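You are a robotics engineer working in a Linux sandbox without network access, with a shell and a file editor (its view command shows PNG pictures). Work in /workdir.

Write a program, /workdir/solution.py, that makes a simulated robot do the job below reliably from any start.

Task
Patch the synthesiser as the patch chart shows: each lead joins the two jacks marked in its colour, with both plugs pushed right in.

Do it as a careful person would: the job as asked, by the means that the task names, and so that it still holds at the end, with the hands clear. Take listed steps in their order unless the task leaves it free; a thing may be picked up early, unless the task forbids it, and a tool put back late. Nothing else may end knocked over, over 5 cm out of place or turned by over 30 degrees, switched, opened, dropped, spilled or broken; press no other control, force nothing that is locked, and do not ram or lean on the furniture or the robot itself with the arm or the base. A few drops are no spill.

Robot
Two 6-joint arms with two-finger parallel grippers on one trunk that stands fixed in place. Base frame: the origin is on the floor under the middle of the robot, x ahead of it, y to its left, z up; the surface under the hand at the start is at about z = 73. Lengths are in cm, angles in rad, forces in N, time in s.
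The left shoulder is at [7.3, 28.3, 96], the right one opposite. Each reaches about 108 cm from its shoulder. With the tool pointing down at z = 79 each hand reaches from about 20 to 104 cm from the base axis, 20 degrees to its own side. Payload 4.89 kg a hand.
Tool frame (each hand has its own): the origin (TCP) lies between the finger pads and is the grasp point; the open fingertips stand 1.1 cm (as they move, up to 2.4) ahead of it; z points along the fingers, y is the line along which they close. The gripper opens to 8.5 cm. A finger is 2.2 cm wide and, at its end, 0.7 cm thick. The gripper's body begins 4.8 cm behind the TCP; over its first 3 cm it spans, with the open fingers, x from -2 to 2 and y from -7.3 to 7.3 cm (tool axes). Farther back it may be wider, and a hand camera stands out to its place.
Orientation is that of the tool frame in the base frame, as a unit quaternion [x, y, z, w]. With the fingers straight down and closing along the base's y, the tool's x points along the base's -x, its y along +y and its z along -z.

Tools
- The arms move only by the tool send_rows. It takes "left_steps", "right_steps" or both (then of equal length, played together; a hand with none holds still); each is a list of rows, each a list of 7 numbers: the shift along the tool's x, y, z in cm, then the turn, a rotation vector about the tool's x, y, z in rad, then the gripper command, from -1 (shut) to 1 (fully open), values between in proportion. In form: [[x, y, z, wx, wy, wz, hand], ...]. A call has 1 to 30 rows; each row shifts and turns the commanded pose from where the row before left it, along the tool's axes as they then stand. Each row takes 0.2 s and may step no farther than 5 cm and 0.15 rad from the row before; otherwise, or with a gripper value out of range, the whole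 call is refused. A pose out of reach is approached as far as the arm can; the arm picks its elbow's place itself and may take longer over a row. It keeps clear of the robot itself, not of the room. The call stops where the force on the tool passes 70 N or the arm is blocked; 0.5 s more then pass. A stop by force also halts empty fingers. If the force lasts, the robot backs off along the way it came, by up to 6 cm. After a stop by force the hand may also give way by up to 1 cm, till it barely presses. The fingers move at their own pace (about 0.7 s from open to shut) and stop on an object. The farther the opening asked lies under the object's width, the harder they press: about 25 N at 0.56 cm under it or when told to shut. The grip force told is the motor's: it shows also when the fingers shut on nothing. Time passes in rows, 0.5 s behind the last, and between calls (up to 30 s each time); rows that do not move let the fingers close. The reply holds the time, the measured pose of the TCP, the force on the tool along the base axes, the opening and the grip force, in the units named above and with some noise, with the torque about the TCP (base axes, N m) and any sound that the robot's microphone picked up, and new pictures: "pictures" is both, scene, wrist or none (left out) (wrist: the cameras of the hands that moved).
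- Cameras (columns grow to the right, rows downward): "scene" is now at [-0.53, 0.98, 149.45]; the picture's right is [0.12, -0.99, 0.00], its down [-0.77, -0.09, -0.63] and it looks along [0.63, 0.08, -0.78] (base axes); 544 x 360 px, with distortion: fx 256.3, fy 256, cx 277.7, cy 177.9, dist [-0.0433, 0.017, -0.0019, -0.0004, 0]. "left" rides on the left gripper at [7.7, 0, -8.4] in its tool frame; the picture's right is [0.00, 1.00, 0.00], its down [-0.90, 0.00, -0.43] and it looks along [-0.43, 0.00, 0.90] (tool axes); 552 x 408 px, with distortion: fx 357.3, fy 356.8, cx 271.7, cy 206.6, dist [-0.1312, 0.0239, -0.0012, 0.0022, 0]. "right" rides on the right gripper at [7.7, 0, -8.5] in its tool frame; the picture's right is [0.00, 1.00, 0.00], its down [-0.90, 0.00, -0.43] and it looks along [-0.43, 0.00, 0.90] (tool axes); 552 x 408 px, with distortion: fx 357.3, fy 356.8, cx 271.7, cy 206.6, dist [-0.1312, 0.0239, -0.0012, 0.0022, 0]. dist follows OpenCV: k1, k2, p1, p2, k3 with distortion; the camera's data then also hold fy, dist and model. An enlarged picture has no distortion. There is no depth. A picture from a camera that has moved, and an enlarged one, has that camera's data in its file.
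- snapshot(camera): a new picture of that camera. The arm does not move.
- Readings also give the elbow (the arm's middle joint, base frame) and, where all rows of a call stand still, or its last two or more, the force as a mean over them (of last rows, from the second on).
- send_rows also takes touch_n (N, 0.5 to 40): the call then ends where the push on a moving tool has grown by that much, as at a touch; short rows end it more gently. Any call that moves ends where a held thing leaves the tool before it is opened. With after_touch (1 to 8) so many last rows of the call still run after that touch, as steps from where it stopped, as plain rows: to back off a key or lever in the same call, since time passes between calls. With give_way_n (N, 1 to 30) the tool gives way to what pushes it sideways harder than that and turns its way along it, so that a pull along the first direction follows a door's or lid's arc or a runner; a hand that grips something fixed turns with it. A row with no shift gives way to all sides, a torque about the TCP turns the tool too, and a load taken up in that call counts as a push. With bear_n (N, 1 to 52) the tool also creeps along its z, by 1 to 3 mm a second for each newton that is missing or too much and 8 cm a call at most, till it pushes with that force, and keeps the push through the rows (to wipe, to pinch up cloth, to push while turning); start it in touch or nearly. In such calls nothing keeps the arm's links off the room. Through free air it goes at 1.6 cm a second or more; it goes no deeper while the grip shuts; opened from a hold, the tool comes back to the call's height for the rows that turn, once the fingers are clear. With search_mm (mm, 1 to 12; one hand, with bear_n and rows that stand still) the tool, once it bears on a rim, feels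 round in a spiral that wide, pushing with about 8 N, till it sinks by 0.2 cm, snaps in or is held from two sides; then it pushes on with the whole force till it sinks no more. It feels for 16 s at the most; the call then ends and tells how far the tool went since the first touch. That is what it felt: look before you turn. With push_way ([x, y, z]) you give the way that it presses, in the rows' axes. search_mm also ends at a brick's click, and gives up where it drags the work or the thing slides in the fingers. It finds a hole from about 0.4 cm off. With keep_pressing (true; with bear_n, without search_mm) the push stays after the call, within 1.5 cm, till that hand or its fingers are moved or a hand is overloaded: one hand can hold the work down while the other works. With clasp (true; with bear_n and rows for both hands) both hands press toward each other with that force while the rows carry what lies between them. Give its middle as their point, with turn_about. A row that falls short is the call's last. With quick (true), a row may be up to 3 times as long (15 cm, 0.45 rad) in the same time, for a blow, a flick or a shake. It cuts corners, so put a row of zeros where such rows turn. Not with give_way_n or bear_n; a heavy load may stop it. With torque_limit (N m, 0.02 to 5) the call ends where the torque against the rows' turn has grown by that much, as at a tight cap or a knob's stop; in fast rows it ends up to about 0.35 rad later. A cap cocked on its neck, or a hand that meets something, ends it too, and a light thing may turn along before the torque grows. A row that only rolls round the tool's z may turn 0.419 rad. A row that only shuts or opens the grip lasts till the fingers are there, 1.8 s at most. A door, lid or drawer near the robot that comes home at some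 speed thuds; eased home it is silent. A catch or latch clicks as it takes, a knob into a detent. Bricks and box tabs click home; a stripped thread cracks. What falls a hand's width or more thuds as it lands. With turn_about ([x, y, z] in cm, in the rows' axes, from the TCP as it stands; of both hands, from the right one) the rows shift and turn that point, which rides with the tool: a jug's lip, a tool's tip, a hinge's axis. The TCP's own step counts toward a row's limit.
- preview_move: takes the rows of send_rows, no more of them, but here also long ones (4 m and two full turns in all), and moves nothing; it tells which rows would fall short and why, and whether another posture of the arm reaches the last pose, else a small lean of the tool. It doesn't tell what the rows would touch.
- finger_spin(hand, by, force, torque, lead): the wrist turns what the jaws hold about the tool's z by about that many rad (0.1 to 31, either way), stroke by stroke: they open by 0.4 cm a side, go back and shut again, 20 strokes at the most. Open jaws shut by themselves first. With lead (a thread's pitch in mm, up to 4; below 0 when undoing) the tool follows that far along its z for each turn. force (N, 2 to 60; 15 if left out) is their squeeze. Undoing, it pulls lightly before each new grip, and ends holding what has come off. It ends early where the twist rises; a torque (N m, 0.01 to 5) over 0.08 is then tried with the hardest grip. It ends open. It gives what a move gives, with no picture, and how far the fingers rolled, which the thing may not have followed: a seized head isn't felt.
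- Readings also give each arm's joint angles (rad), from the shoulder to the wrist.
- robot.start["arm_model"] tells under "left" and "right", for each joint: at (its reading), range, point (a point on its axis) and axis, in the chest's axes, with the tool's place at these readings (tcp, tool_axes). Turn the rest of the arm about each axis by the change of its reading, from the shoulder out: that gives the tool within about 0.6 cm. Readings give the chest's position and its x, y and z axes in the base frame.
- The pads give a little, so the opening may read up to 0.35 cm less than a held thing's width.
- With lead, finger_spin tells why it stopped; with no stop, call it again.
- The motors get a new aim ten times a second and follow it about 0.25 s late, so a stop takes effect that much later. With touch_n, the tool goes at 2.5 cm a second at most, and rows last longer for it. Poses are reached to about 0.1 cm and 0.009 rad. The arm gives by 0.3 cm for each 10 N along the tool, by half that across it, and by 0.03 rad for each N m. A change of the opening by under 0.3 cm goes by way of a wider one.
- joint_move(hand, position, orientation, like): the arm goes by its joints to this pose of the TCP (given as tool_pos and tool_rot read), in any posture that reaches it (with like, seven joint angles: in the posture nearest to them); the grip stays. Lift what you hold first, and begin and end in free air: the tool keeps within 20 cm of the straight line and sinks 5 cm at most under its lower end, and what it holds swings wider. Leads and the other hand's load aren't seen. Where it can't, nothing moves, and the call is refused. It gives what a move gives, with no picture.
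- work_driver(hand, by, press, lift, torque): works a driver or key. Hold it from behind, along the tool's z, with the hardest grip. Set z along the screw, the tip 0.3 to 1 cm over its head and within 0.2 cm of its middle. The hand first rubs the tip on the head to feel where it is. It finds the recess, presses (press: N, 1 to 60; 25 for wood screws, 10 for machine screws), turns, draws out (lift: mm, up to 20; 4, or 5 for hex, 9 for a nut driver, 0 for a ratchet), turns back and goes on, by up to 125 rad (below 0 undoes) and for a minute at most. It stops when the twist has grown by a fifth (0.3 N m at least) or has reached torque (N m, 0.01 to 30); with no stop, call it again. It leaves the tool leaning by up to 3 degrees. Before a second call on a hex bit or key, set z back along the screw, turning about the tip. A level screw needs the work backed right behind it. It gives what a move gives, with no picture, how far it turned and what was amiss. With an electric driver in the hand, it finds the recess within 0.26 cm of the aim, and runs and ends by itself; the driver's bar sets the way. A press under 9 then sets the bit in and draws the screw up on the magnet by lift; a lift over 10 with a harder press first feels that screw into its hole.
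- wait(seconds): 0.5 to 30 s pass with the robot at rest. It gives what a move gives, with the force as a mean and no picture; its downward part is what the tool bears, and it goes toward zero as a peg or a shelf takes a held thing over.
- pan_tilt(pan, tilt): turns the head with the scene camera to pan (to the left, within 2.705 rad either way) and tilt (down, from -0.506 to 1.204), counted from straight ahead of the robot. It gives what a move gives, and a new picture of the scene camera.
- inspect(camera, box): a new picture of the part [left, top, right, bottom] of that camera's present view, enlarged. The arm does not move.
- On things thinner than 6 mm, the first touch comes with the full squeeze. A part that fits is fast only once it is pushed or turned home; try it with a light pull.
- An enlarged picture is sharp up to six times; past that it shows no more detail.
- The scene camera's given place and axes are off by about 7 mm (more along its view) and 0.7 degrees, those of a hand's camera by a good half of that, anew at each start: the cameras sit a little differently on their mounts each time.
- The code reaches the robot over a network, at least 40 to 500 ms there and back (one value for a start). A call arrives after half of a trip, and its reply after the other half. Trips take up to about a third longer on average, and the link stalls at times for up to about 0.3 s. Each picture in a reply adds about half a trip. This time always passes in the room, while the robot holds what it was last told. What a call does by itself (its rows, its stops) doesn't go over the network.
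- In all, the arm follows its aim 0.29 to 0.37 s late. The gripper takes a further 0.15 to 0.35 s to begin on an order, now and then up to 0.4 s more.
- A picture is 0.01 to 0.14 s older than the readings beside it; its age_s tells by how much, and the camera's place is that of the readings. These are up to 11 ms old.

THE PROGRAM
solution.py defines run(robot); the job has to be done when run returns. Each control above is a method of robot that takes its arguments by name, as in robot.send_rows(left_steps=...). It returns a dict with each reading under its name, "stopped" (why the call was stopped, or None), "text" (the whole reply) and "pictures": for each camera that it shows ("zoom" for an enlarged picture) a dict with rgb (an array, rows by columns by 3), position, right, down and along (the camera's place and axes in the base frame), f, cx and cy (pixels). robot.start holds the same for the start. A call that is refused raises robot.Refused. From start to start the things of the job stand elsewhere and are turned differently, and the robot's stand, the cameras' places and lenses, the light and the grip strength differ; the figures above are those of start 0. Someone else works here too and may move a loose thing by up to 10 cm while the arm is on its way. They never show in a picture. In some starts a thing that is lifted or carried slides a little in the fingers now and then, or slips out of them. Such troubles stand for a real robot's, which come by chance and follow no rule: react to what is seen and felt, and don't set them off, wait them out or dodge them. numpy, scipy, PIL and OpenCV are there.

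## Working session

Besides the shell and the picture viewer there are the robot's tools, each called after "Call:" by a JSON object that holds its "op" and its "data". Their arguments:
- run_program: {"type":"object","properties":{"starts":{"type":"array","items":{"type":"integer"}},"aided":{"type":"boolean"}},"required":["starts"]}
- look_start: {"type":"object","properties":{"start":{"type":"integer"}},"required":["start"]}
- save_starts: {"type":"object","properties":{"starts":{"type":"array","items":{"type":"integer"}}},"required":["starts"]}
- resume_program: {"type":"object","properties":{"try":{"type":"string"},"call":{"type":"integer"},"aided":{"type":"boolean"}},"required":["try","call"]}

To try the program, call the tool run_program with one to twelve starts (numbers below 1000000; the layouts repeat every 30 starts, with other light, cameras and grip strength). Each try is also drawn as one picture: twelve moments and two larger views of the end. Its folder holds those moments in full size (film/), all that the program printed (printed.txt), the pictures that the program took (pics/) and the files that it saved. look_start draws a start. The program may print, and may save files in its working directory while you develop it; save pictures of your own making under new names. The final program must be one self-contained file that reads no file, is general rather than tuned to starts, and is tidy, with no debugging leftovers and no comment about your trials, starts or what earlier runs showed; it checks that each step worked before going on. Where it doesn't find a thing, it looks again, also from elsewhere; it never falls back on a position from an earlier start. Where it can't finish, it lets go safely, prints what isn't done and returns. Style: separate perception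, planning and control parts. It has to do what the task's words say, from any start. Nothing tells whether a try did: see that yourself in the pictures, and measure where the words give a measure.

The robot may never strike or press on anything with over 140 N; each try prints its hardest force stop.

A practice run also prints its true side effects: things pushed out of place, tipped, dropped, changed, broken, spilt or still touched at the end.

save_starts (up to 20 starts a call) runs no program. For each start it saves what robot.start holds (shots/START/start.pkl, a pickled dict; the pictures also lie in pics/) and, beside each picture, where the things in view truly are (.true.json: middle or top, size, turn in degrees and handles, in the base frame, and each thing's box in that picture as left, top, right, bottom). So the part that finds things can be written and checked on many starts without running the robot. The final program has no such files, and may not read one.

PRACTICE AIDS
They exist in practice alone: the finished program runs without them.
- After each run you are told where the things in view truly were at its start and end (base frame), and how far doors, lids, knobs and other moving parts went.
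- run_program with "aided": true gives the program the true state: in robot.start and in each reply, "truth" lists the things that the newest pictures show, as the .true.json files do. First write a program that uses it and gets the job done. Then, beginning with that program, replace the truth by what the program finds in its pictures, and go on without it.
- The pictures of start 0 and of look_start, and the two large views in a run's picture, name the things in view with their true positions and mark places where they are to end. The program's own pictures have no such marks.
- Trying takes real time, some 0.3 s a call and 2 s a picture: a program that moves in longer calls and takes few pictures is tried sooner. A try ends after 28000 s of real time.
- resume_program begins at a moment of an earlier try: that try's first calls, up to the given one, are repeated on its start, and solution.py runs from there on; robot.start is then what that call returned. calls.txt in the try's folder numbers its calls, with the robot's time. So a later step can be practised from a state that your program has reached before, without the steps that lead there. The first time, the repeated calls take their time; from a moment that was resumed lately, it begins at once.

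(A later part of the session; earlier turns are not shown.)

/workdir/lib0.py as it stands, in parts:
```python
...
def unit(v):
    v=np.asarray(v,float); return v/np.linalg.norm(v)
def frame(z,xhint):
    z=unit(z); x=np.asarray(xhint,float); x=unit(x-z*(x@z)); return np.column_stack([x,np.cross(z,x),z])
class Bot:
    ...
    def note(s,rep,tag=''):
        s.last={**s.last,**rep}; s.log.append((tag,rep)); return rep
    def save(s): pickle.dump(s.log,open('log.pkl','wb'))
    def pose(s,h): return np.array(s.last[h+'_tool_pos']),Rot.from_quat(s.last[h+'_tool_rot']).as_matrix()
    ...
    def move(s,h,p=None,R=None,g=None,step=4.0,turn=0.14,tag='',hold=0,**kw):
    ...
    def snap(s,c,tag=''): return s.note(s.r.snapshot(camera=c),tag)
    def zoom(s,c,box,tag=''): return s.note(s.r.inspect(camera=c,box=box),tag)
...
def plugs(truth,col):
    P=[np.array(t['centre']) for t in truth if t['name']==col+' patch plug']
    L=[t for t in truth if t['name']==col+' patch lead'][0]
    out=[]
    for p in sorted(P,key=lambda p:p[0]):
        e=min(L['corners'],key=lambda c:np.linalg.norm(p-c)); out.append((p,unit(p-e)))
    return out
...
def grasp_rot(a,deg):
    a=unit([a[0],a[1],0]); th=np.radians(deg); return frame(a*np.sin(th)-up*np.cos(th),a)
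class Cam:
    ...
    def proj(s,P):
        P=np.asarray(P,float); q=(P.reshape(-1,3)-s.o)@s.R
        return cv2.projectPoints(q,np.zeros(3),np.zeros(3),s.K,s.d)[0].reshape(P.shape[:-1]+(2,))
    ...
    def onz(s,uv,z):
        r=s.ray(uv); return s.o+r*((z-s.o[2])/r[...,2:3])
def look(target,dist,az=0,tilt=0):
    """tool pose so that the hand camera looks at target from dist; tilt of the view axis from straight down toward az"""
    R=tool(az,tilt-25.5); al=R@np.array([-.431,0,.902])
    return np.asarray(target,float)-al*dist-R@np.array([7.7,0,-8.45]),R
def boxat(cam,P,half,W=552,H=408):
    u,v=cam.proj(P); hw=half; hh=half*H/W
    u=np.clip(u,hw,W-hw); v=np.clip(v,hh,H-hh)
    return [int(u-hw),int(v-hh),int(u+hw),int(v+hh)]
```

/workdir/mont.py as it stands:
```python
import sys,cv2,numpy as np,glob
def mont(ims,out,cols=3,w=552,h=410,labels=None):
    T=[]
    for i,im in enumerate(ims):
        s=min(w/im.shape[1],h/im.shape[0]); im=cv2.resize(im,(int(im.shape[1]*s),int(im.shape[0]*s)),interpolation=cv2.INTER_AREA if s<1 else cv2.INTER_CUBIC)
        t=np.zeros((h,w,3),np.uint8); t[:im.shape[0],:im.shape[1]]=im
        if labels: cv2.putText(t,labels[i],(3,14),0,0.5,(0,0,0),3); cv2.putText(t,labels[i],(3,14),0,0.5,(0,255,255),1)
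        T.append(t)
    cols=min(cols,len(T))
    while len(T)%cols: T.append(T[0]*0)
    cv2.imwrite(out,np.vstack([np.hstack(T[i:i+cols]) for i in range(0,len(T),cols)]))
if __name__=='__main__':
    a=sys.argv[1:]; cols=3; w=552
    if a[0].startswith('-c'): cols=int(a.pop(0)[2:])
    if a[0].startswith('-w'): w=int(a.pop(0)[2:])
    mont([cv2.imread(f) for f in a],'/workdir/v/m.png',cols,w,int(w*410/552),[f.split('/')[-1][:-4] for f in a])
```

View /workdir/v/m.png

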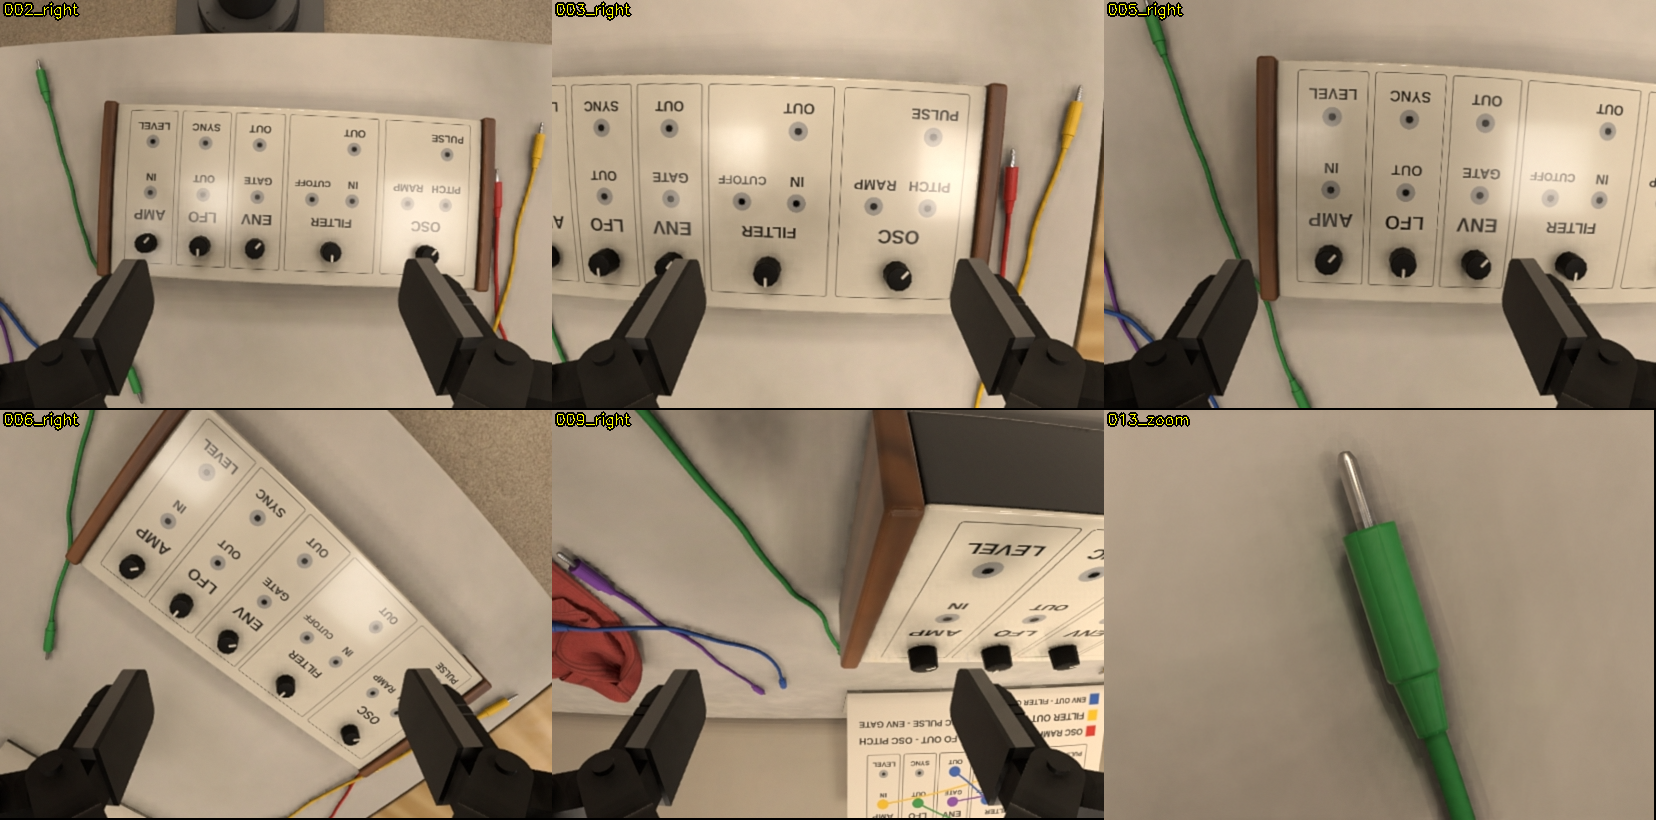

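```bash
cd /workdir; cat > meas1.py <<'EOF'
from lib0 import *
from scipy.optimize import least_squares
L=pickle.load(open('runs/008_start0/log.pkl','rb'))
V=[Cam(r['pictures']['right']) for t,r in L if t=='view']
init=np.array([(446,205),(407,204),(352,201),(312,200),(257,197),(203,195),(151,192),(447,154),(354,149),(260,145),(206,143),(153,141)],float)
J=V[0].onz(init,78.0)
def refine(c,P):
    g=c.rgb.astype(np.float32).mean(2)
    s=0.04; n=25
    xs=np.arange(-n,n+1)*s
    X,Y=np.meshgrid(xs,xs,indexing='ij')
    uv=c.proj(np.stack([X+P[0],Y+P[1],0*X+78],-1)).astype(np.float32)
    if uv.min()<0 or uv[...,0].max()>551 or uv[...,1].max()>407: return None
    pa=cv2.remap(g,uv[...,0],uv[...,1],cv2.INTER_CUBIC)
    d=cv2.GaussianBlur(pa,(0,0),3)-cv2.GaussianBlur(pa,(0,0),8)
    d[:8]=d[-8:]=0;d[:,:8]=d[:,-8:]=0
    i,j=np.unravel_index(d.argmin(),d.shape)
    di=(d[i-1,j]-d[i+1,j])/2/(d[i-1,j]+d[i+1,j]-2*d[i,j]);dj=(d[i,j-1]-d[i,j+1])/2/(d[i,j-1]+d[i,j+1]-2*d[i,j])
    return c.proj([P[0]+xs[i]+di*s,P[1]+xs[j]+dj*s,78])
obs=[(k,j,refine(c,J[j])) for k,c in enumerate(V) for j in range(12)]
obs=[o for o in obs if o[2] is not None]
import copy
def res(x):
    out=[]
    for k,j,uv in obs:
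        c=copy.copy(V[k]); c.o=c.o+c.R@x[:3]; c.R=c.R@Rot.from_rotvec(x[3:6]).as_matrix()
        out+=list(c.proj([x[7+2*j],x[8+2*j],x[6]])-uv)
    return np.r_[out,x[:3]/0.4*0.15,x[3:6]/0.007*0.15]
s=least_squares(res,np.r_[np.zeros(6),78,J[:,:2].ravel()],loss='soft_l1',f_scale=0.3)
print(s.x[:7].round(4),np.median(abs(s.fun)),np.sort(abs(s.fun))[-10:].round(2))
P=s.x[7:].reshape(-1,2)
u=unit(P[6]-P[0]); v=np.array([-u[1],u[0]]); print(np.degrees(np.arctan2(u[1],u[0])))
c0=np.array([58.6,9.4])
print(((P-c0)@np.column_stack([u,v])).round(3))
print('knobs',((np.array([[63.6,20.3],[62.8,1.2],[63,5.8]])-c0)@np.column_stack([u,v])).round(2))
def fix(c):
    c=copy.copy(c); c.o=c.o+c.R@s.x[:3]; c.R=c.R@Rot.from_rotvec(s.x[3:6]).as_matrix(); return c
# ortho picture
sc=0.04
U,W=np.meshgrid(np.arange(-18,18,sc),np.arange(8,-8,-sc))
G=np.concatenate([c0+U[...,None]*u+W[...,None]*v,78.0+0*U[...,None]],-1)
c=fix(V[0]); uv=c.proj(G).astype(np.float32); im=cv2.remap(c.rgb,uv[...,0],uv[...,1],cv2.INTER_CUBIC)
for k in range(-18,18): cv2.line(im,(int((k+18)/sc),0),(int((k+18)/sc),8 if k%5 else 20),(255,0,0),1)
for k in range(-8,8): cv2.line(im,(0,int((8-k)/sc)),(8 if k%5 else 20,int((8-k)/sc)),(255,0,0),1)
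cv2.imwrite('v/a.png',im[:,:,::-1])
c=fix(Cam([r for t,r in L if t=='cheek'][0]['pictures']['right']))
def loc(uv,z): p=c.onz(uv,z); return ((p[:2]-c0)@np.column_stack([u,v])).round(2)
print('cheek top front',loc((881-552,512-410),78.4),loc((922-552,516-410),78.4),'back',loc((842-552,666-410),78.4),loc((856-552,667-410),78.4),'panel front',loc((926-552,505-410),78),loc((1100-552,517-410),78))
c=fix(Cam([r for t,r in L if t=='plugz'][0]['pictures']['zoom']))
pts=c.onz(np.array([(1345,451),(1370,528),(1415,677),(1434,735),(1344,538),(1395,521),(1391,683),(1439,669),(1421,738),(1447,730),(1347,490),(1365,485),(1444,780),(1466,774)])-[1104,410],73.5)
print(np.linalg.norm(np.diff(pts,axis=0),axis=1).round(2))
EOF
python3 meas1.py
```

```text
[-7.0000e-02  3.0070e-01  9.4500e-02 -1.5000e-03 -2.1000e-03  1.3000e-03
  7.7963e+01] 0.04902068496380707 [ 0.14  0.15  0.16  0.18  0.21  0.22  0.24  0.28  2.59 10.52]
-92.49225532579592
[[-12.753   0.179]
 [ -9.354   0.175]
 [ -4.556   0.179]
 [ -1.158   0.182]
 [  3.448   0.181]
 [  8.046   0.183]
 [ 12.636   0.179]
 [-12.755  -4.224]
 [ -4.555  -4.219]
 [  3.45   -4.218]
 [  8.042  -4.216]
 [ 12.629  -4.217]]
knobs [[-11.11   4.52]
 [  8.01   4.55]
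 [  3.41   4.55]]
cheek top front [17.33 -7.7 ] [16.18 -7.6 ] back [17.15  6.71] [16.24  6.92] panel front [16.01 -7.6 ] [10.43 -7.58]
[1.35 2.6  1.02 3.62 0.9  2.71 0.84 1.19 0.45 4.34 0.31 5.1  0.38]
```

View /workdir/v/a.png

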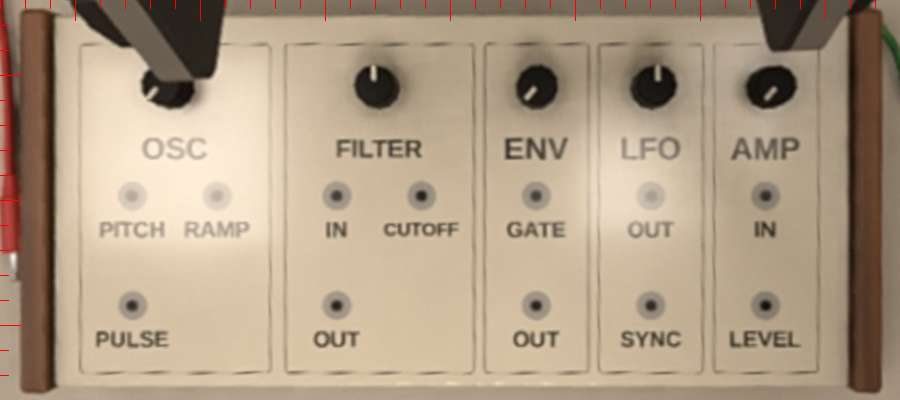

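```bash
cd /workdir; cat > solution.py <<'EOF'
import sys; sys.path.insert(0,'/workdir')
from lib0 import *
def run(robot):
    b=Bot(robot)
    c=np.array([77.3,-7.4,78]); u=unit([-0.087,-0.996,0]); v=np.cross(up,u)
    b.move('left',[50,20,105])
    R=frame(-up,-v)
    q=c+16.6*u
    b.move('right',q+up*6,R,g=-0.4,hold=2)
    b.move('right',q+up*3.4,R,pictures='wrist')
    b.move('right',q+up*1.5,R,touch_n=4,step=0.2,tag='touch')
    print(b.pose('right')[0])
    b.move('right',g=-1,hold=0,pictures='wrist')
    q=b.pose('right')[0]
    for h in (0.5,1.0,1.5,2.0,2.5):
        Rh=Rot.from_rotvec(-v*h/34).as_matrix()
        piv=c-17.2*u-5*up
        r=b.move('right',piv+Rh@(q-piv),Rh@R,step=0.25,hold=3,tag='lift')
        print(r['right_torque'])
    b.zoom('scene',[210,125,330,215],'synth')
    p,a=plugs(robot.start['truth'],'blue')[0]
    a[2]=0;a=unit(a)
    R=grasp_rot(a,-30)
    def tcp(c,h): 
        corner=np.array([c[0],c[1],73+h]); return corner-R@np.array([1.1,0,2.4])
    b.move('left',tcp(p,12),R,g=-0.4,hold=2,pictures='both')
    b.move('left',tcp(p,1),R)
    b.move('left',tcp(p,-1),R,touch_n=4,step=0.2,tag='touch')
    b.move('left',g=-1,hold=0)
    q=b.pose('left')[0]
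    b.move('left',q+up*2,R,pictures='both',hold=2)
    for i in range(1,7):
        r=b.move('left',q+up*(2+1*i)+a*3*i-u*4*i,R,step=1,touch_n=6,hold=2,tag='pull')
        print(r['right_force'])
        if i%2==0: b.zoom('scene',[210,125,330,215],'synth')
        if r['stopped']: break
    b.move('left',[55,5,118],hold=3,pictures='scene')
    b.save()
EOF
```

```text
(no output)
```

Call:
{"op": "run_program", "data": {"starts": [15], "aided": true}}

```text
start 15: the program ran to its end; ended at 53 s after 26 calls; force stops 0; side effects: synth case is still touched; patch blue a is still touched; picture: runs/009_start15/film.png
truly, at the start (base frame, cm): red patch lead middle [78.6, 6.6, 73.2]; red patch plug middle [62.3, 5.1, 73.5], turned 97.0 degrees; red patch plug middle [94.8, 8.4, 73.5], turned -105.0 degrees; yellow patch lead middle [73.1, 11.5, 73.2]; yellow patch plug middle [56.7, 10.1, 73.5], turned -89.0 degrees; yellow patch plug middle [89.4, 12.9, 73.5], turned 97.0 degrees; blue patch lead middle [75.4, -17.9, 73.3]; blue patch plug middle [59.6, -22.2, 73.5], turned -81.0 degrees; blue patch plug middle [91.5, -14.2, 73.5], turned 102.0 degrees; green patch lead middle [74.4, -18.6, 73.3]; green patch plug middle [58.4, -15.6, 73.5], turned 84.0 degrees; green patch plug middle [90.6, -20.4, 73.5], turned -91.0 degrees; purple patch lead middle [75.7, -34.7, 73.2]; purple patch plug middle [59.3, -34.6, 73.5], turned -93.0 degrees; purple patch plug middle [92.1, -34.7, 73.5], turned 91.0 degrees; synthesiser amplifier knob middle [80.8, -20.4, 78.7], turned to 0.0 degrees (shut 0.0, open 280.0)
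truly, at the end (base frame, cm): red patch lead middle [78.6, 6.6, 73.3]; red patch plug middle [62.2, 5.1, 73.5], turned 102.0 degrees; red patch plug middle [94.8, 8.4, 73.5], turned -92.0 degrees; yellow patch lead middle [73.1, 11.5, 73.2]; yellow patch plug middle [56.7, 10.1, 73.5], turned -89.0 degrees; yellow patch plug middle [89.4, 12.9, 73.5], turned 97.0 degrees; blue patch lead middle [62.3, 8.8, 104.2]; blue patch plug middle [55.4, 5.3, 116.0], turned -93.0 degrees; blue patch plug middle [63.1, 12.5, 88.4], turned 33.0 degrees; green patch lead middle [74.4, -18.6, 73.3]; green patch plug middle [58.3, -15.3, 73.5], turned -101.0 degrees; green patch plug middle [90.6, -20.3, 73.5], turned 92.0 degrees; purple patch lead middle [75.7, -34.7, 73.2]; purple patch plug middle [59.3, -34.6, 73.5], turned -93.0 degrees; purple patch plug middle [92.1, -34.7, 73.5], turned 91.0 degrees; synthesiser amplifier knob middle [80.8, -19.9, 80.7], turned to 0.0 degrees (shut 0.0, open 280.0)
truly, parts that move: synthesiser amplifier knob turns from 0 (shut) to 280 (open) degrees: 0 at the start, 0 to 0 on the way, 0 at the end; synthesiser modulator knob turns from 0 (shut) to 280 (open) degrees: 140 at the start, 140 to 140 on the way, 140 at the end; synthesiser envelope knob turns from 0 (shut) to 280 (open) degrees: 0 at the start, 0 to 0 on the way, 0 at the end
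 0.04  0.02 -0.04] [-0.002   0.0001  0.0009] F [0.3, 1.1, -0.2] gap 2.54 0.1
STOP stopped in row 8 (right hand): the force on the tool changed by as much as was asked; the commanded pose now lies on the row's line, as far along as the tool got
touch right t 7.5 err [ 0.1  -0.09  0.88] [-0.002   0.0001  0.0009] F [0.8, -0.2, 0.2] gap 2.54 0.0
[ 75.96 -24.03  80.38]
 right t 8.9 err [0.   0.05 0.04] [-0.0021 -0.0019 -0.006 ] F [0.5, 2.0, 0.2] gap 1.22 19.2
lift right t 11.0 err [-0.01 -0.05 -0.35] [ 0.0052 -0.0029 -0.0051] F [-1.3, -2.4, -8.1] gap 1.22 20.0
[0.04, -0.03, 0.27]
lift right t 13.2 err [-0.01 -0.02 -0.15] [ 0.001   0.0086 -0.0052] F [-1.4, -2.2, -12.4] gap 1.22 19.9
[-0.03, -0.05, 0.27]
lift right t 15.3 err [0.03 0.1  0.37] [0.002  0.002  0.0009] F [-2.4, 1.0, -12.5] gap 1.22 19.8
[0.01, 0.18, 0.5]
lift right t 16.9 err [0.01 0.03 0.07] [-0.0049 -0.0023  0.001 ] F [-0.6, 1.1, -12.6] gap 1.22 19.3
[0.03, 0.04, 0.51]
lift right t 18.7 err [ 0.01  0.04 -0.03] [0.0006 0.0008 0.001 ] F [-1.2, 1.9, -12.5] gap 1.22 19.0
[0.08, 0.04, 0.35]
 left t 22.6 err [-0.16  0.1  -0.14] [ 0.0002  0.0015 -0.0006] F [0.0, -0.6, -0.4] gap 2.62 0.0
 left t 24.3 err [ 0.16 -0.06  0.17] [ 0.0004 -0.0004 -0.0006] F [0.2, -0.6, 0.5] gap 2.62 0.0
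STOP stopped in row 9 (left hand): the force on the tool changed by as much as was asked; the commanded pose now lies on the row's line, as far along as the tool got
touch left t 26.9 err [ 0.03 -0.04  1.  ] [ 0.0002  0.0015 -0.0006] F [0.4, -0.6, 1.8] gap 2.62 0.1
 left t 29.1 err [ 0.02 -0.01  0.04] [0. 0. 0.] F [-0.4, 0.1, 1.0] gap 0.97 20.3
 left t 30.5 err [-0.04  0.02 -0.05] [ 0.0002  0.0015 -0.0006] F [0.9, 0.1, -0.8] gap 0.97 20.0
pull left t 33.7 err [-0.05  0.    0.02] [ 0.0026 -0.0046 -0.0014] F [-0.9, -0.2, -0.6] gap 0.97 20.1
[-1.8, 1.5, -12.6]
pull left t 36.6 err [ 0.02  0.01 -0.06] [-0.0063 -0.0012  0.0053] F [0.2, 0.4, -0.6] gap 0.97 19.7
[-1.1, 0.3, -12.7]
pull left t 40.0 err [ 0.05 -0.11  0.04] [0.0025 0.0041 0.001 ] F [-0.1, -0.3, -0.9] gap 0.97 19.3
[0.2, -0.1, -13.0]
pull left t 43.0 err [-0.09  0.06 -0.13] [ 0.003  -0.0043 -0.0077] F [0.6, 0.3, 0.1] gap 0.97 19.9
[-0.4, 0.9, -13.1]
pull left t 46.3 err [0.01 0.04 0.06] [-0.0024 -0.0008  0.0042] F [-0.9, 0.4, 0.1] gap 0.97 19.5
[-0.5, 0.9, -12.5]
pull left t 49.3 err [ 0.04 -0.08 -0.03] [-0.0007  0.0013  0.0038] F [-0.2, -0.3, -0.5] gap 0.97 20.3
[-2.0, 0.4, -11.9]
 left t 53.1 err [0.14 0.25 0.06] [ 0.0057  0.0029 -0.0013] F [0.0, 0.8, -0.9] gap 0.97 19.5
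```

```bash
cd /workdir; python3 mont.py $(ls runs/009_start15/pics/*.png | grep -v 000_ | grep -v left | tail -8 | sed -n '1,3p;5p;7,8p')
```

```text
(no output)
```

View /workdir/v/m.png

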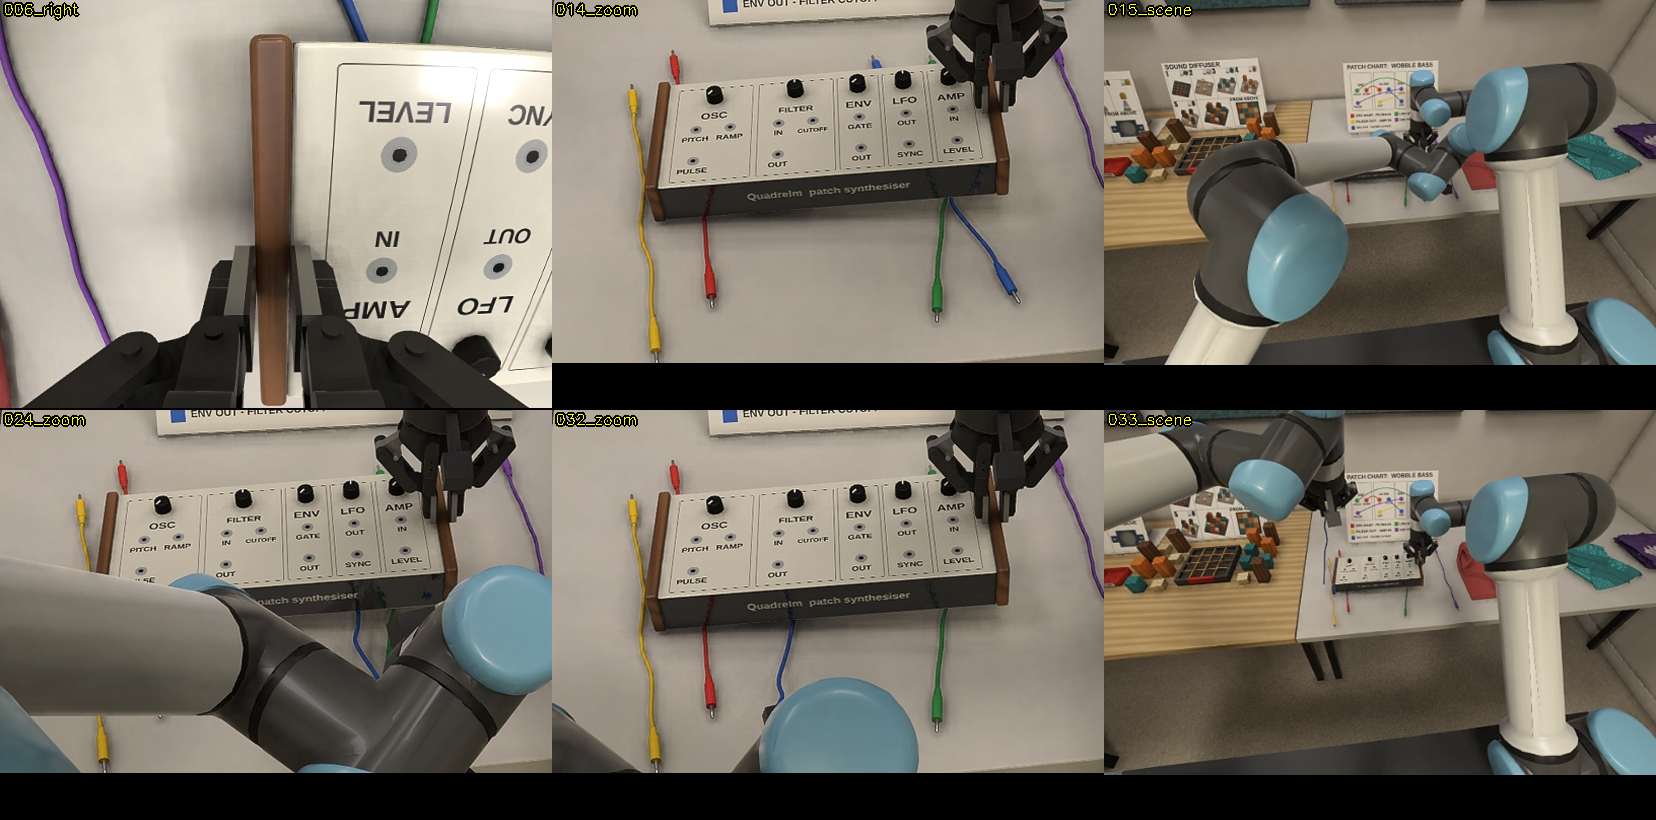

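```bash
cd /workdir; cat > solution.py <<'EOF'
import sys; sys.path.insert(0,'/workdir')
from lib0 import *
def run(robot):
    b=Bot(robot)
    c=np.array([58.6,9.4,78]); an=np.radians(-92.492); u=np.array([np.cos(an),np.sin(an),0]); v=np.cross(up,u)
    J=c+8.046*u+0.183*v
    p,a=plugs(robot.start['truth'],'green')[0]
    a[2]=0;a=unit(a)
    R=grasp_rot(a,45)
    def tcp(c,h): 
        corner=np.array([c[0],c[1],73+h]); return corner-R@np.array([-1.1,0,2.4])
    g=p-0.85*a
    b.move('right',tcp(g,6),R,g=-0.4,hold=2)
    b.move('right',tcp(g,0.7),R)
    b.move('right',tcp(g,-1),R,touch_n=4,step=0.2,tag='touch')
    r=b.move('right',g=-1,hold=0,pictures='wrist')
    p,a2=plugs(r['truth'],'green')[0]
    q,Rm=b.pose('right')
    tip=Rm.T@(p+2.5*a-q); ax=Rm.T@a; print('tip',tip,'ax',ax); tip[1]=0; ax[1]=0; ax=unit(ax)
    b.move('right',q+up*3)
    b.move('right',[55,-12,100],R,step=2)
    Ri=frame(v-up,-up)
    b.move('right',[52,-12,118],Ri,step=2)
    for i in range(6):
        r=b.snap('scene'); print(r['time_s'],[(t['centre'],t['tilt']) for t in r['truth'] if t['name']=='green patch plug'])
        if i==0: b.zoom('scene',[200,30,440,190])
        b.note(robot.wait(seconds=0.7))
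    b.zoom('right',[222,180,322,254],'inhand')
    pl,Rl=look(J+up*2,24,-100,55)
    b.move('left',pl,Rl)
    Ri=Rot.align_vectors([-up,-u],[ax,[0,-1,0]])[0].as_matrix() if False else Ri
    b.move('right',J-v*12+up*15-Ri@tip,Ri,step=2)
    b.move('right',J+up*3-Ri@tip,Ri,step=2,hold=2)
    b.move('right',J+up*0.4-Ri@tip,Ri,step=1,hold=1)
    r=b.move('right',J+up*0.4-Ri@tip,Ri,step=1,hold=1,pictures='both')
    r=b.snap('left'); cl=Cam(r['pictures']['left'])
    b.zoom('left',boxat(cl,J+up*2,70))
    print([(t['centre'],t['tilt']) for t in r['truth'] if t['name']=='green patch plug'],J)
    for i in range(12):
        r=b.note(robot.send_rows(right_steps=[[*map(float,Ri.T@(-up*0.2)),0,0,0,-1]]+[[0]*6+[-1]]*3))
        q,Rm=b.pose('right'); print(i,(q+Rm@tip-J).round(2),r['right_force'],r['right_torque'],[l for l in r['text'].split('\n') if 'sound' in l or 'hear' in l or 'click' in l])
        if r['right_force'][2]>14: break
    b.zoom('left',boxat(cl,J+up*2,70)); b.snap('right')
    b.move('right',g=-0.55)
    q,Rm=b.pose('right')
    r=b.move('right',q-v*8+up*8,hold=3,pictures='both'); b.snap('left')
    b.save()
EOF
```

```text
(no output)
```

Call:
{"op": "run_program", "data": {"starts": [0], "aided": true}}

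```text
start 0: the program crashed; ended at 16 s after 8 calls; force stops 0; side effects: patch green a is still touched; picture: runs/010_start0/film.png
truly, at the start (base frame, cm): red patch lead middle [74.3, 32.0, 73.2]; red patch plug middle [58.1, 29.9, 73.5], turned 93.0 degrees; red patch plug middle [90.4, 34.3, 73.5], turned -122.0 degrees; yellow patch lead middle [69.1, 31.1, 73.4]; yellow patch plug middle [53.1, 34.8, 73.5], turned -103.0 degrees; yellow patch plug middle [85.3, 28.9, 73.5], turned 87.0 degrees; blue patch lead middle [75.1, -19.7, 73.5]; blue patch plug middle [67.3, -32.7, 74.2], turned 27.0 degrees; blue patch plug middle [89.3, -14.7, 73.5], turned 89.0 degrees; green patch lead middle [61.9, -11.9, 73.2]; green patch plug middle [46.3, -16.9, 73.5], turned 109.0 degrees; green patch plug middle [77.5, -7.0, 73.5], turned -75.0 degrees; purple patch lead middle [77.1, -21.5, 73.2]; purple patch plug middle [61.0, -24.3, 73.5], turned -83.0 degrees; purple patch plug middle [93.3, -18.6, 73.5], turned 102.0 degrees; synthesiser oscillator knob middle [63.6, 20.3, 78.7], turned to 0.0 degrees (shut 0.0, open 280.0)
truly, at the end (base frame, cm): red patch lead middle [74.3, 32.0, 73.2]; red patch plug middle [58.1, 29.9, 73.5], turned 93.0 degrees; red patch plug middle [90.4, 34.3, 73.5], turned -122.0 degrees; yellow patch lead middle [69.1, 31.1, 73.4]; yellow patch plug middle [53.1, 34.8, 73.5], turned -103.0 degrees; yellow patch plug middle [85.3, 28.9, 73.5], turned 87.0 degrees; blue patch lead middle [75.1, -19.7, 73.5]; blue patch plug middle [67.3, -32.7, 74.2], turned 23.0 degrees; blue patch plug middle [89.3, -14.7, 73.5], turned 89.0 degrees; green patch lead middle [58.8, -13.0, 110.5]; green patch plug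 middle [54.1, -12.1, 116.1], turned 0.0 degrees; green patch plug middle [59.6, -14.5, 94.7], turned -6.0 degrees; purple patch lead middle [77.1, -21.5, 73.2]; purple patch plug middle [61.0, -24.3, 73.5], turned -83.0 degrees; purple patch plug middle [93.3, -18.6, 73.5], turned 102.0 degrees; synthesiser oscillator knob middle [63.6, 20.3, 78.7], turned to 0.0 degrees (shut 0.0, open 280.0)
truly, parts that move: synthesiser oscillator knob turns from 0 (shut) to 280 (open) degrees: 0 at the start, 0 to 0 on the way, 0 at the end; synthesiser amplifier knob turns from 0 (shut) to 280 (open) degrees: 0 at the start, 0 to 0 on the way, 0 at the end; synthesiser modulator knob turns from 0 (shut) to 280 (open) degrees: 140 at the start, 140 to 140 on the way, 140 at the end; synthesiser envelope knob turns from 0 (shut) to 280 (open) degrees: 0 at the start, 0 to 0 on the way, 0 at the end; synthesiser filter knob turns from 0 (shut) to 280 (open) degrees: 140 at the start, 140 to 140 on the way, 140 at the end
 right t 2.9 err [ 0.19  0.02 -0.01] [-0.0003  0.0017  0.0015] F [-0.2, 0.3, 1.2] gap 2.54 0.0
 right t 4.1 err [-0.18  0.07 -0.18] [-0.0004  0.0043  0.0011] F [-1.0, 0.3, 0.3] gap 2.54 0.1
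STOP stopped in row 7 (right hand): the force on the tool changed by as much as was asked; the commanded pose now lies on the row's line, as far along as the tool got
touch right t 6.1 err [-0.02  0.    0.97] [ 0.     -0.0002  0.0016] F [-0.3, 0.9, 0.9] gap 2.54 0.0
 right t 7.6 err [ 0.04 -0.1   0.05] [0. 0. 0.] F [0.4, 0.0, 0.8] gap 1.01 24.9
tip [1.62932116e+00 1.30945588e-03 4.44266543e+00] ax [ 0.70721493 -0.0011306   0.70699771]
 right t 8.7 err [-0.03 -0.01 -0.05] [ 0.0003 -0.0018  0.0001] F [0.4, -1.0, 0.4] gap 1.01 24.9
 right t 12.0 err [-0.31 -0.08  0.17] [ 0.     -0.0002  0.0016] F [0.3, -0.8, -0.1] gap 1.01 25.0
 right t 15.3 err [ 0.15 -0.02 -0.07] [-0.0051 -0.0004 -0.0002] F [-0.1, 0.0, -1.4] gap 1.01 24.3
Traceback (most recent call last):
  File "solution.py", line 25, in run
    r=b.snap('scene'); print(r['time_s'],[(t['centre'],t['tilt']) for t in r['truth'] if t['name']=='green patch plug'])
                             ~^^^^^^^^^^
KeyError: 'time_s'
```

```bash
cd /workdir; sed -i "s/print(r\['time_s'\],/print(b.last['time_s'],/" solution.py
```

```text
(no output)
```

Call:
{"op": "run_program", "data": {"starts": [0], "aided": true}}

```text
start 0: the program ran to its end; ended at 63 s after 44 calls; force stops 0; side effects: none; picture: runs/011_start0/film.png
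truly, at the start (base frame, cm): red patch lead middle [74.3, 32.0, 73.2]; red patch plug middle [58.1, 29.9, 73.5], turned 93.0 degrees; red patch plug middle [90.4, 34.3, 73.5], turned -122.0 degrees; yellow patch lead middle [69.1, 31.1, 73.4]; yellow patch plug middle [53.1, 34.8, 73.5], turned -103.0 degrees; yellow patch plug middle [85.3, 28.9, 73.5], turned 87.0 degrees; blue patch lead middle [75.1, -19.7, 73.5]; blue patch plug middle [67.3, -32.7, 74.2], turned 27.0 degrees; blue patch plug middle [89.3, -14.7, 73.5], turned 89.0 degrees; green patch lead middle [61.9, -11.9, 73.2]; green patch plug middle [46.3, -16.9, 73.5], turned 109.0 degrees; green patch plug middle [77.5, -7.0, 73.5], turned -75.0 degrees; purple patch lead middle [77.1, -21.5, 73.2]; purple patch plug middle [61.0, -24.3, 73.5], turned -83.0 degrees; purple patch plug middle [93.3, -18.6, 73.5], turned 102.0 degrees; synthesiser oscillator knob middle [63.6, 20.3, 78.7], turned to 0.0 degrees (shut 0.0, open 280.0)
truly, at the end (base frame, cm): red patch lead middle [74.3, 32.0, 73.2]; red patch plug middle [90.4, 34.3, 73.5], turned -122.0 degrees; yellow patch lead middle [69.1, 31.1, 73.4]; yellow patch plug middle [53.1, 34.8, 73.5], turned -103.0 degrees; yellow patch plug middle [85.3, 28.9, 73.5], turned 87.0 degrees; blue patch lead middle [75.1, -19.7, 73.5]; blue patch plug middle [67.3, -32.7, 74.2], turned 23.0 degrees; blue patch plug middle [89.3, -14.7, 73.5], turned 89.0 degrees; green patch lead middle [63.4, 2.0, 80.8]; green patch plug middle [58.5, 1.3, 79.4], turned 3.0 degrees; green patch plug middle [54.7, 0.6, 78.8], turned 124.0 degrees; purple patch lead middle [77.1, -21.5, 73.2]; purple patch plug middle [61.0, -24.3, 73.5], turned -83.0 degrees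; purple patch plug middle [93.3, -18.6, 73.5], turned 102.0 degrees; synthesiser filter knob middle [63.2, 12.1, 78.7], turned to 140.0 degrees (shut 0.0, open 280.0); synthesiser envelope knob middle [63.0, 5.8, 78.7], turned to 0.0 degrees (shut 0.0, open 280.0)
truly, parts that move: synthesiser oscillator knob turns from 0 (shut) to 280 (open) degrees: 0 at the start, 0 to 0 on the way, 0 at the end; synthesiser amplifier knob turns from 0 (shut) to 280 (open) degrees: 0 at the start, 0 to 0 on the way, 0 at the end; synthesiser modulator knob turns from 0 (shut) to 280 (open) degrees: 140 at the start, 140 to 140 on the way, 140 at the end; synthesiser envelope knob turns from 0 (shut) to 280 (open) degrees: 0 at the start, 0 to 0 on the way, 0 at the end; synthesiser filter knob turns from 0 (shut) to 280 (open) degrees: 140 at the start, 140 to 140 on the way, 140 at the end
.1
STOP stopped in row 7 (right hand): the force on the tool changed by as much as was asked; the commanded pose now lies on the row's line, as far along as the tool got
touch right t 6.1 err [-0.05  0.02  0.97] [-0.0029  0.0015  0.0026] F [-0.1, 0.7, 0.6] gap 2.54 0.0
 right t 7.6 err [ 0.03 -0.08  0.05] [ 0.0003 -0.0018  0.0001] F [0.3, 0.1, 1.3] gap 0.95 24.6
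tip [ 1.61152726 -0.06205831  4.42388399] ax [ 0.70732832 -0.00371368  0.70687542]
 right t 8.7 err [-0.04 -0.01 -0.05] [0. 0. 0.] F [0.4, -1.0, 0.4] gap 0.95 24.9
 right t 12.0 err [-0.13 -0.09  0.08] [ 0.0049 -0.0003 -0.0049] F [0.3, -0.8, -0.2] gap 0.95 25.0
 right t 15.2 err [ 0.11 -0.06  0.01] [ 0.0027 -0.0013  0.003 ] F [-0.1, 0.0, -1.5] gap 0.95 24.3
15.2 [([54.1, -12.1, 116.2], 1), ([64.0, -11.5, 95.6], 7)]
17.0 [([54.1, -12.1, 116.2], 1), ([61.2, -11.9, 94.4], 2)]
18.6 [([54.1, -12.1, 116.2], 1), ([60.3, -12.0, 94.0], 1)]
20.2 [([54.1, -12.1, 116.2], 1), ([60.0, -12.0, 93.9], 1)]
21.8 [([54.1, -12.1, 116.2], 1), ([60.0, -12.0, 93.9], 1)]
23.4 [([54.1, -12.1, 116.2], 1), ([60.0, -12.0, 93.9], 1)]
 left t 28.7 err [-0.15 -0.09 -0.1 ] [ 0.0048 -0.0006 -0.0016] F [-0.3, -0.3, -0.8] gap 8.52 0.0
 right t 32.3 err [ 0.01  0.3  -0.09] [ 0.0001 -0.0012  0.002 ] F [0.5, 1.3, -0.6] gap 0.95 24.6
 right t 35.4 err [-0.15  0.1   0.06] [0.0028 0.0077 0.0029] F [-0.5, 0.4, -0.2] gap 0.95 25.5
 right t 37.0 err [ 0.04 -0.18 -0.02] [-0.0048 -0.0013 -0.0047] F [0.5, 0.3, -0.4] gap 0.95 24.2
 right t 38.3 err [ 0.04 -0.05 -0.05] [ 0.0001 -0.0012  0.002 ] F [0.3, -0.2, 0.9] gap 0.95 25.2
[([58.5, 1.3, 80.8], 1), ([55.0, 0.6, 78.6], 95)] [58.43298771  1.35365226 78.        ]
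0 [ 0.06 -0.06  0.16] [-0.3, -0.2, 1.0] [-0.04, -0.01, 0.0] []
1 [ 0.06 -0.07  0.06] [0.3, -0.3, -0.5] [0.02, -0.02, -0.03] []
2 [ 0.05 -0.06 -0.14] [0.6, 0.9, 1.1] [0.0, 0.02, 0.01] []
3 [ 0.15 -0.05 -0.32] [-0.8, 2.2, 1.8] [0.14, 0.04, 0.03] []
4 [ 0.14 -0.05 -0.56] [-1.1, 3.0, 1.7] [0.14, -0.03, 0.05] []
5 [ 0.14 -0.04 -0.73] [-0.2, 0.3, 3.5] [0.02, -0.08, 0.02] []
6 [ 0.11 -0.06 -0.81] [1.3, 2.8, 4.9] [0.12, -0.14, 0.03] []
7 [ 0.14 -0.05 -0.87] [-0.3, 2.1, 7.3] [0.06, -0.16, 0.05] []
8 [ 0.14 -0.05 -0.96] [-0.6, 2.5, 8.6] [0.05, -0.2, 0.05] []
9 [ 0.18 -0.05 -1.03] [-0.6, 1.0, 9.5] [0.09, -0.22, 0.01] []
10 [ 0.14 -0.06 -1.1 ] [-1.5, 1.6, 14.3] [0.08, -0.27, 0.03] []
 right t 60.1 err [0. 0. 0.] [0. 0. 0.] F [-0.2, 0.3, 1.1] gap 1.89 0.1
 right t 62.1 err [ 0.01  0.16 -0.52] [ 0.0072  0.0168 -0.0097] F [-0.1, 0.7, -0.2] gap 1.89 0.1
```

```bash
cd /workdir; ls runs/011_start0/pics/*.png | grep -v 000_ | xargs -n1 basename | tr '\n' ' '; python3 mont.py $(ls runs/011_start0/pics/*zoom.png) $(ls runs/011_start0/pics/*right.png | tail -3)  $(ls runs/011_start0/pics/*left.png | tail -2)
```

```text
005_right.png 010_scene.png 011_zoom.png 013_scene.png 015_scene.png 017_scene.png 019_scene.png 021_scene.png 023_zoom.png 030_right.png 030_scene.png 031_left.png 032_zoom.png 047_zoom.png 048_right.png 050_right.png 050_scene.png 051_left.png 
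```

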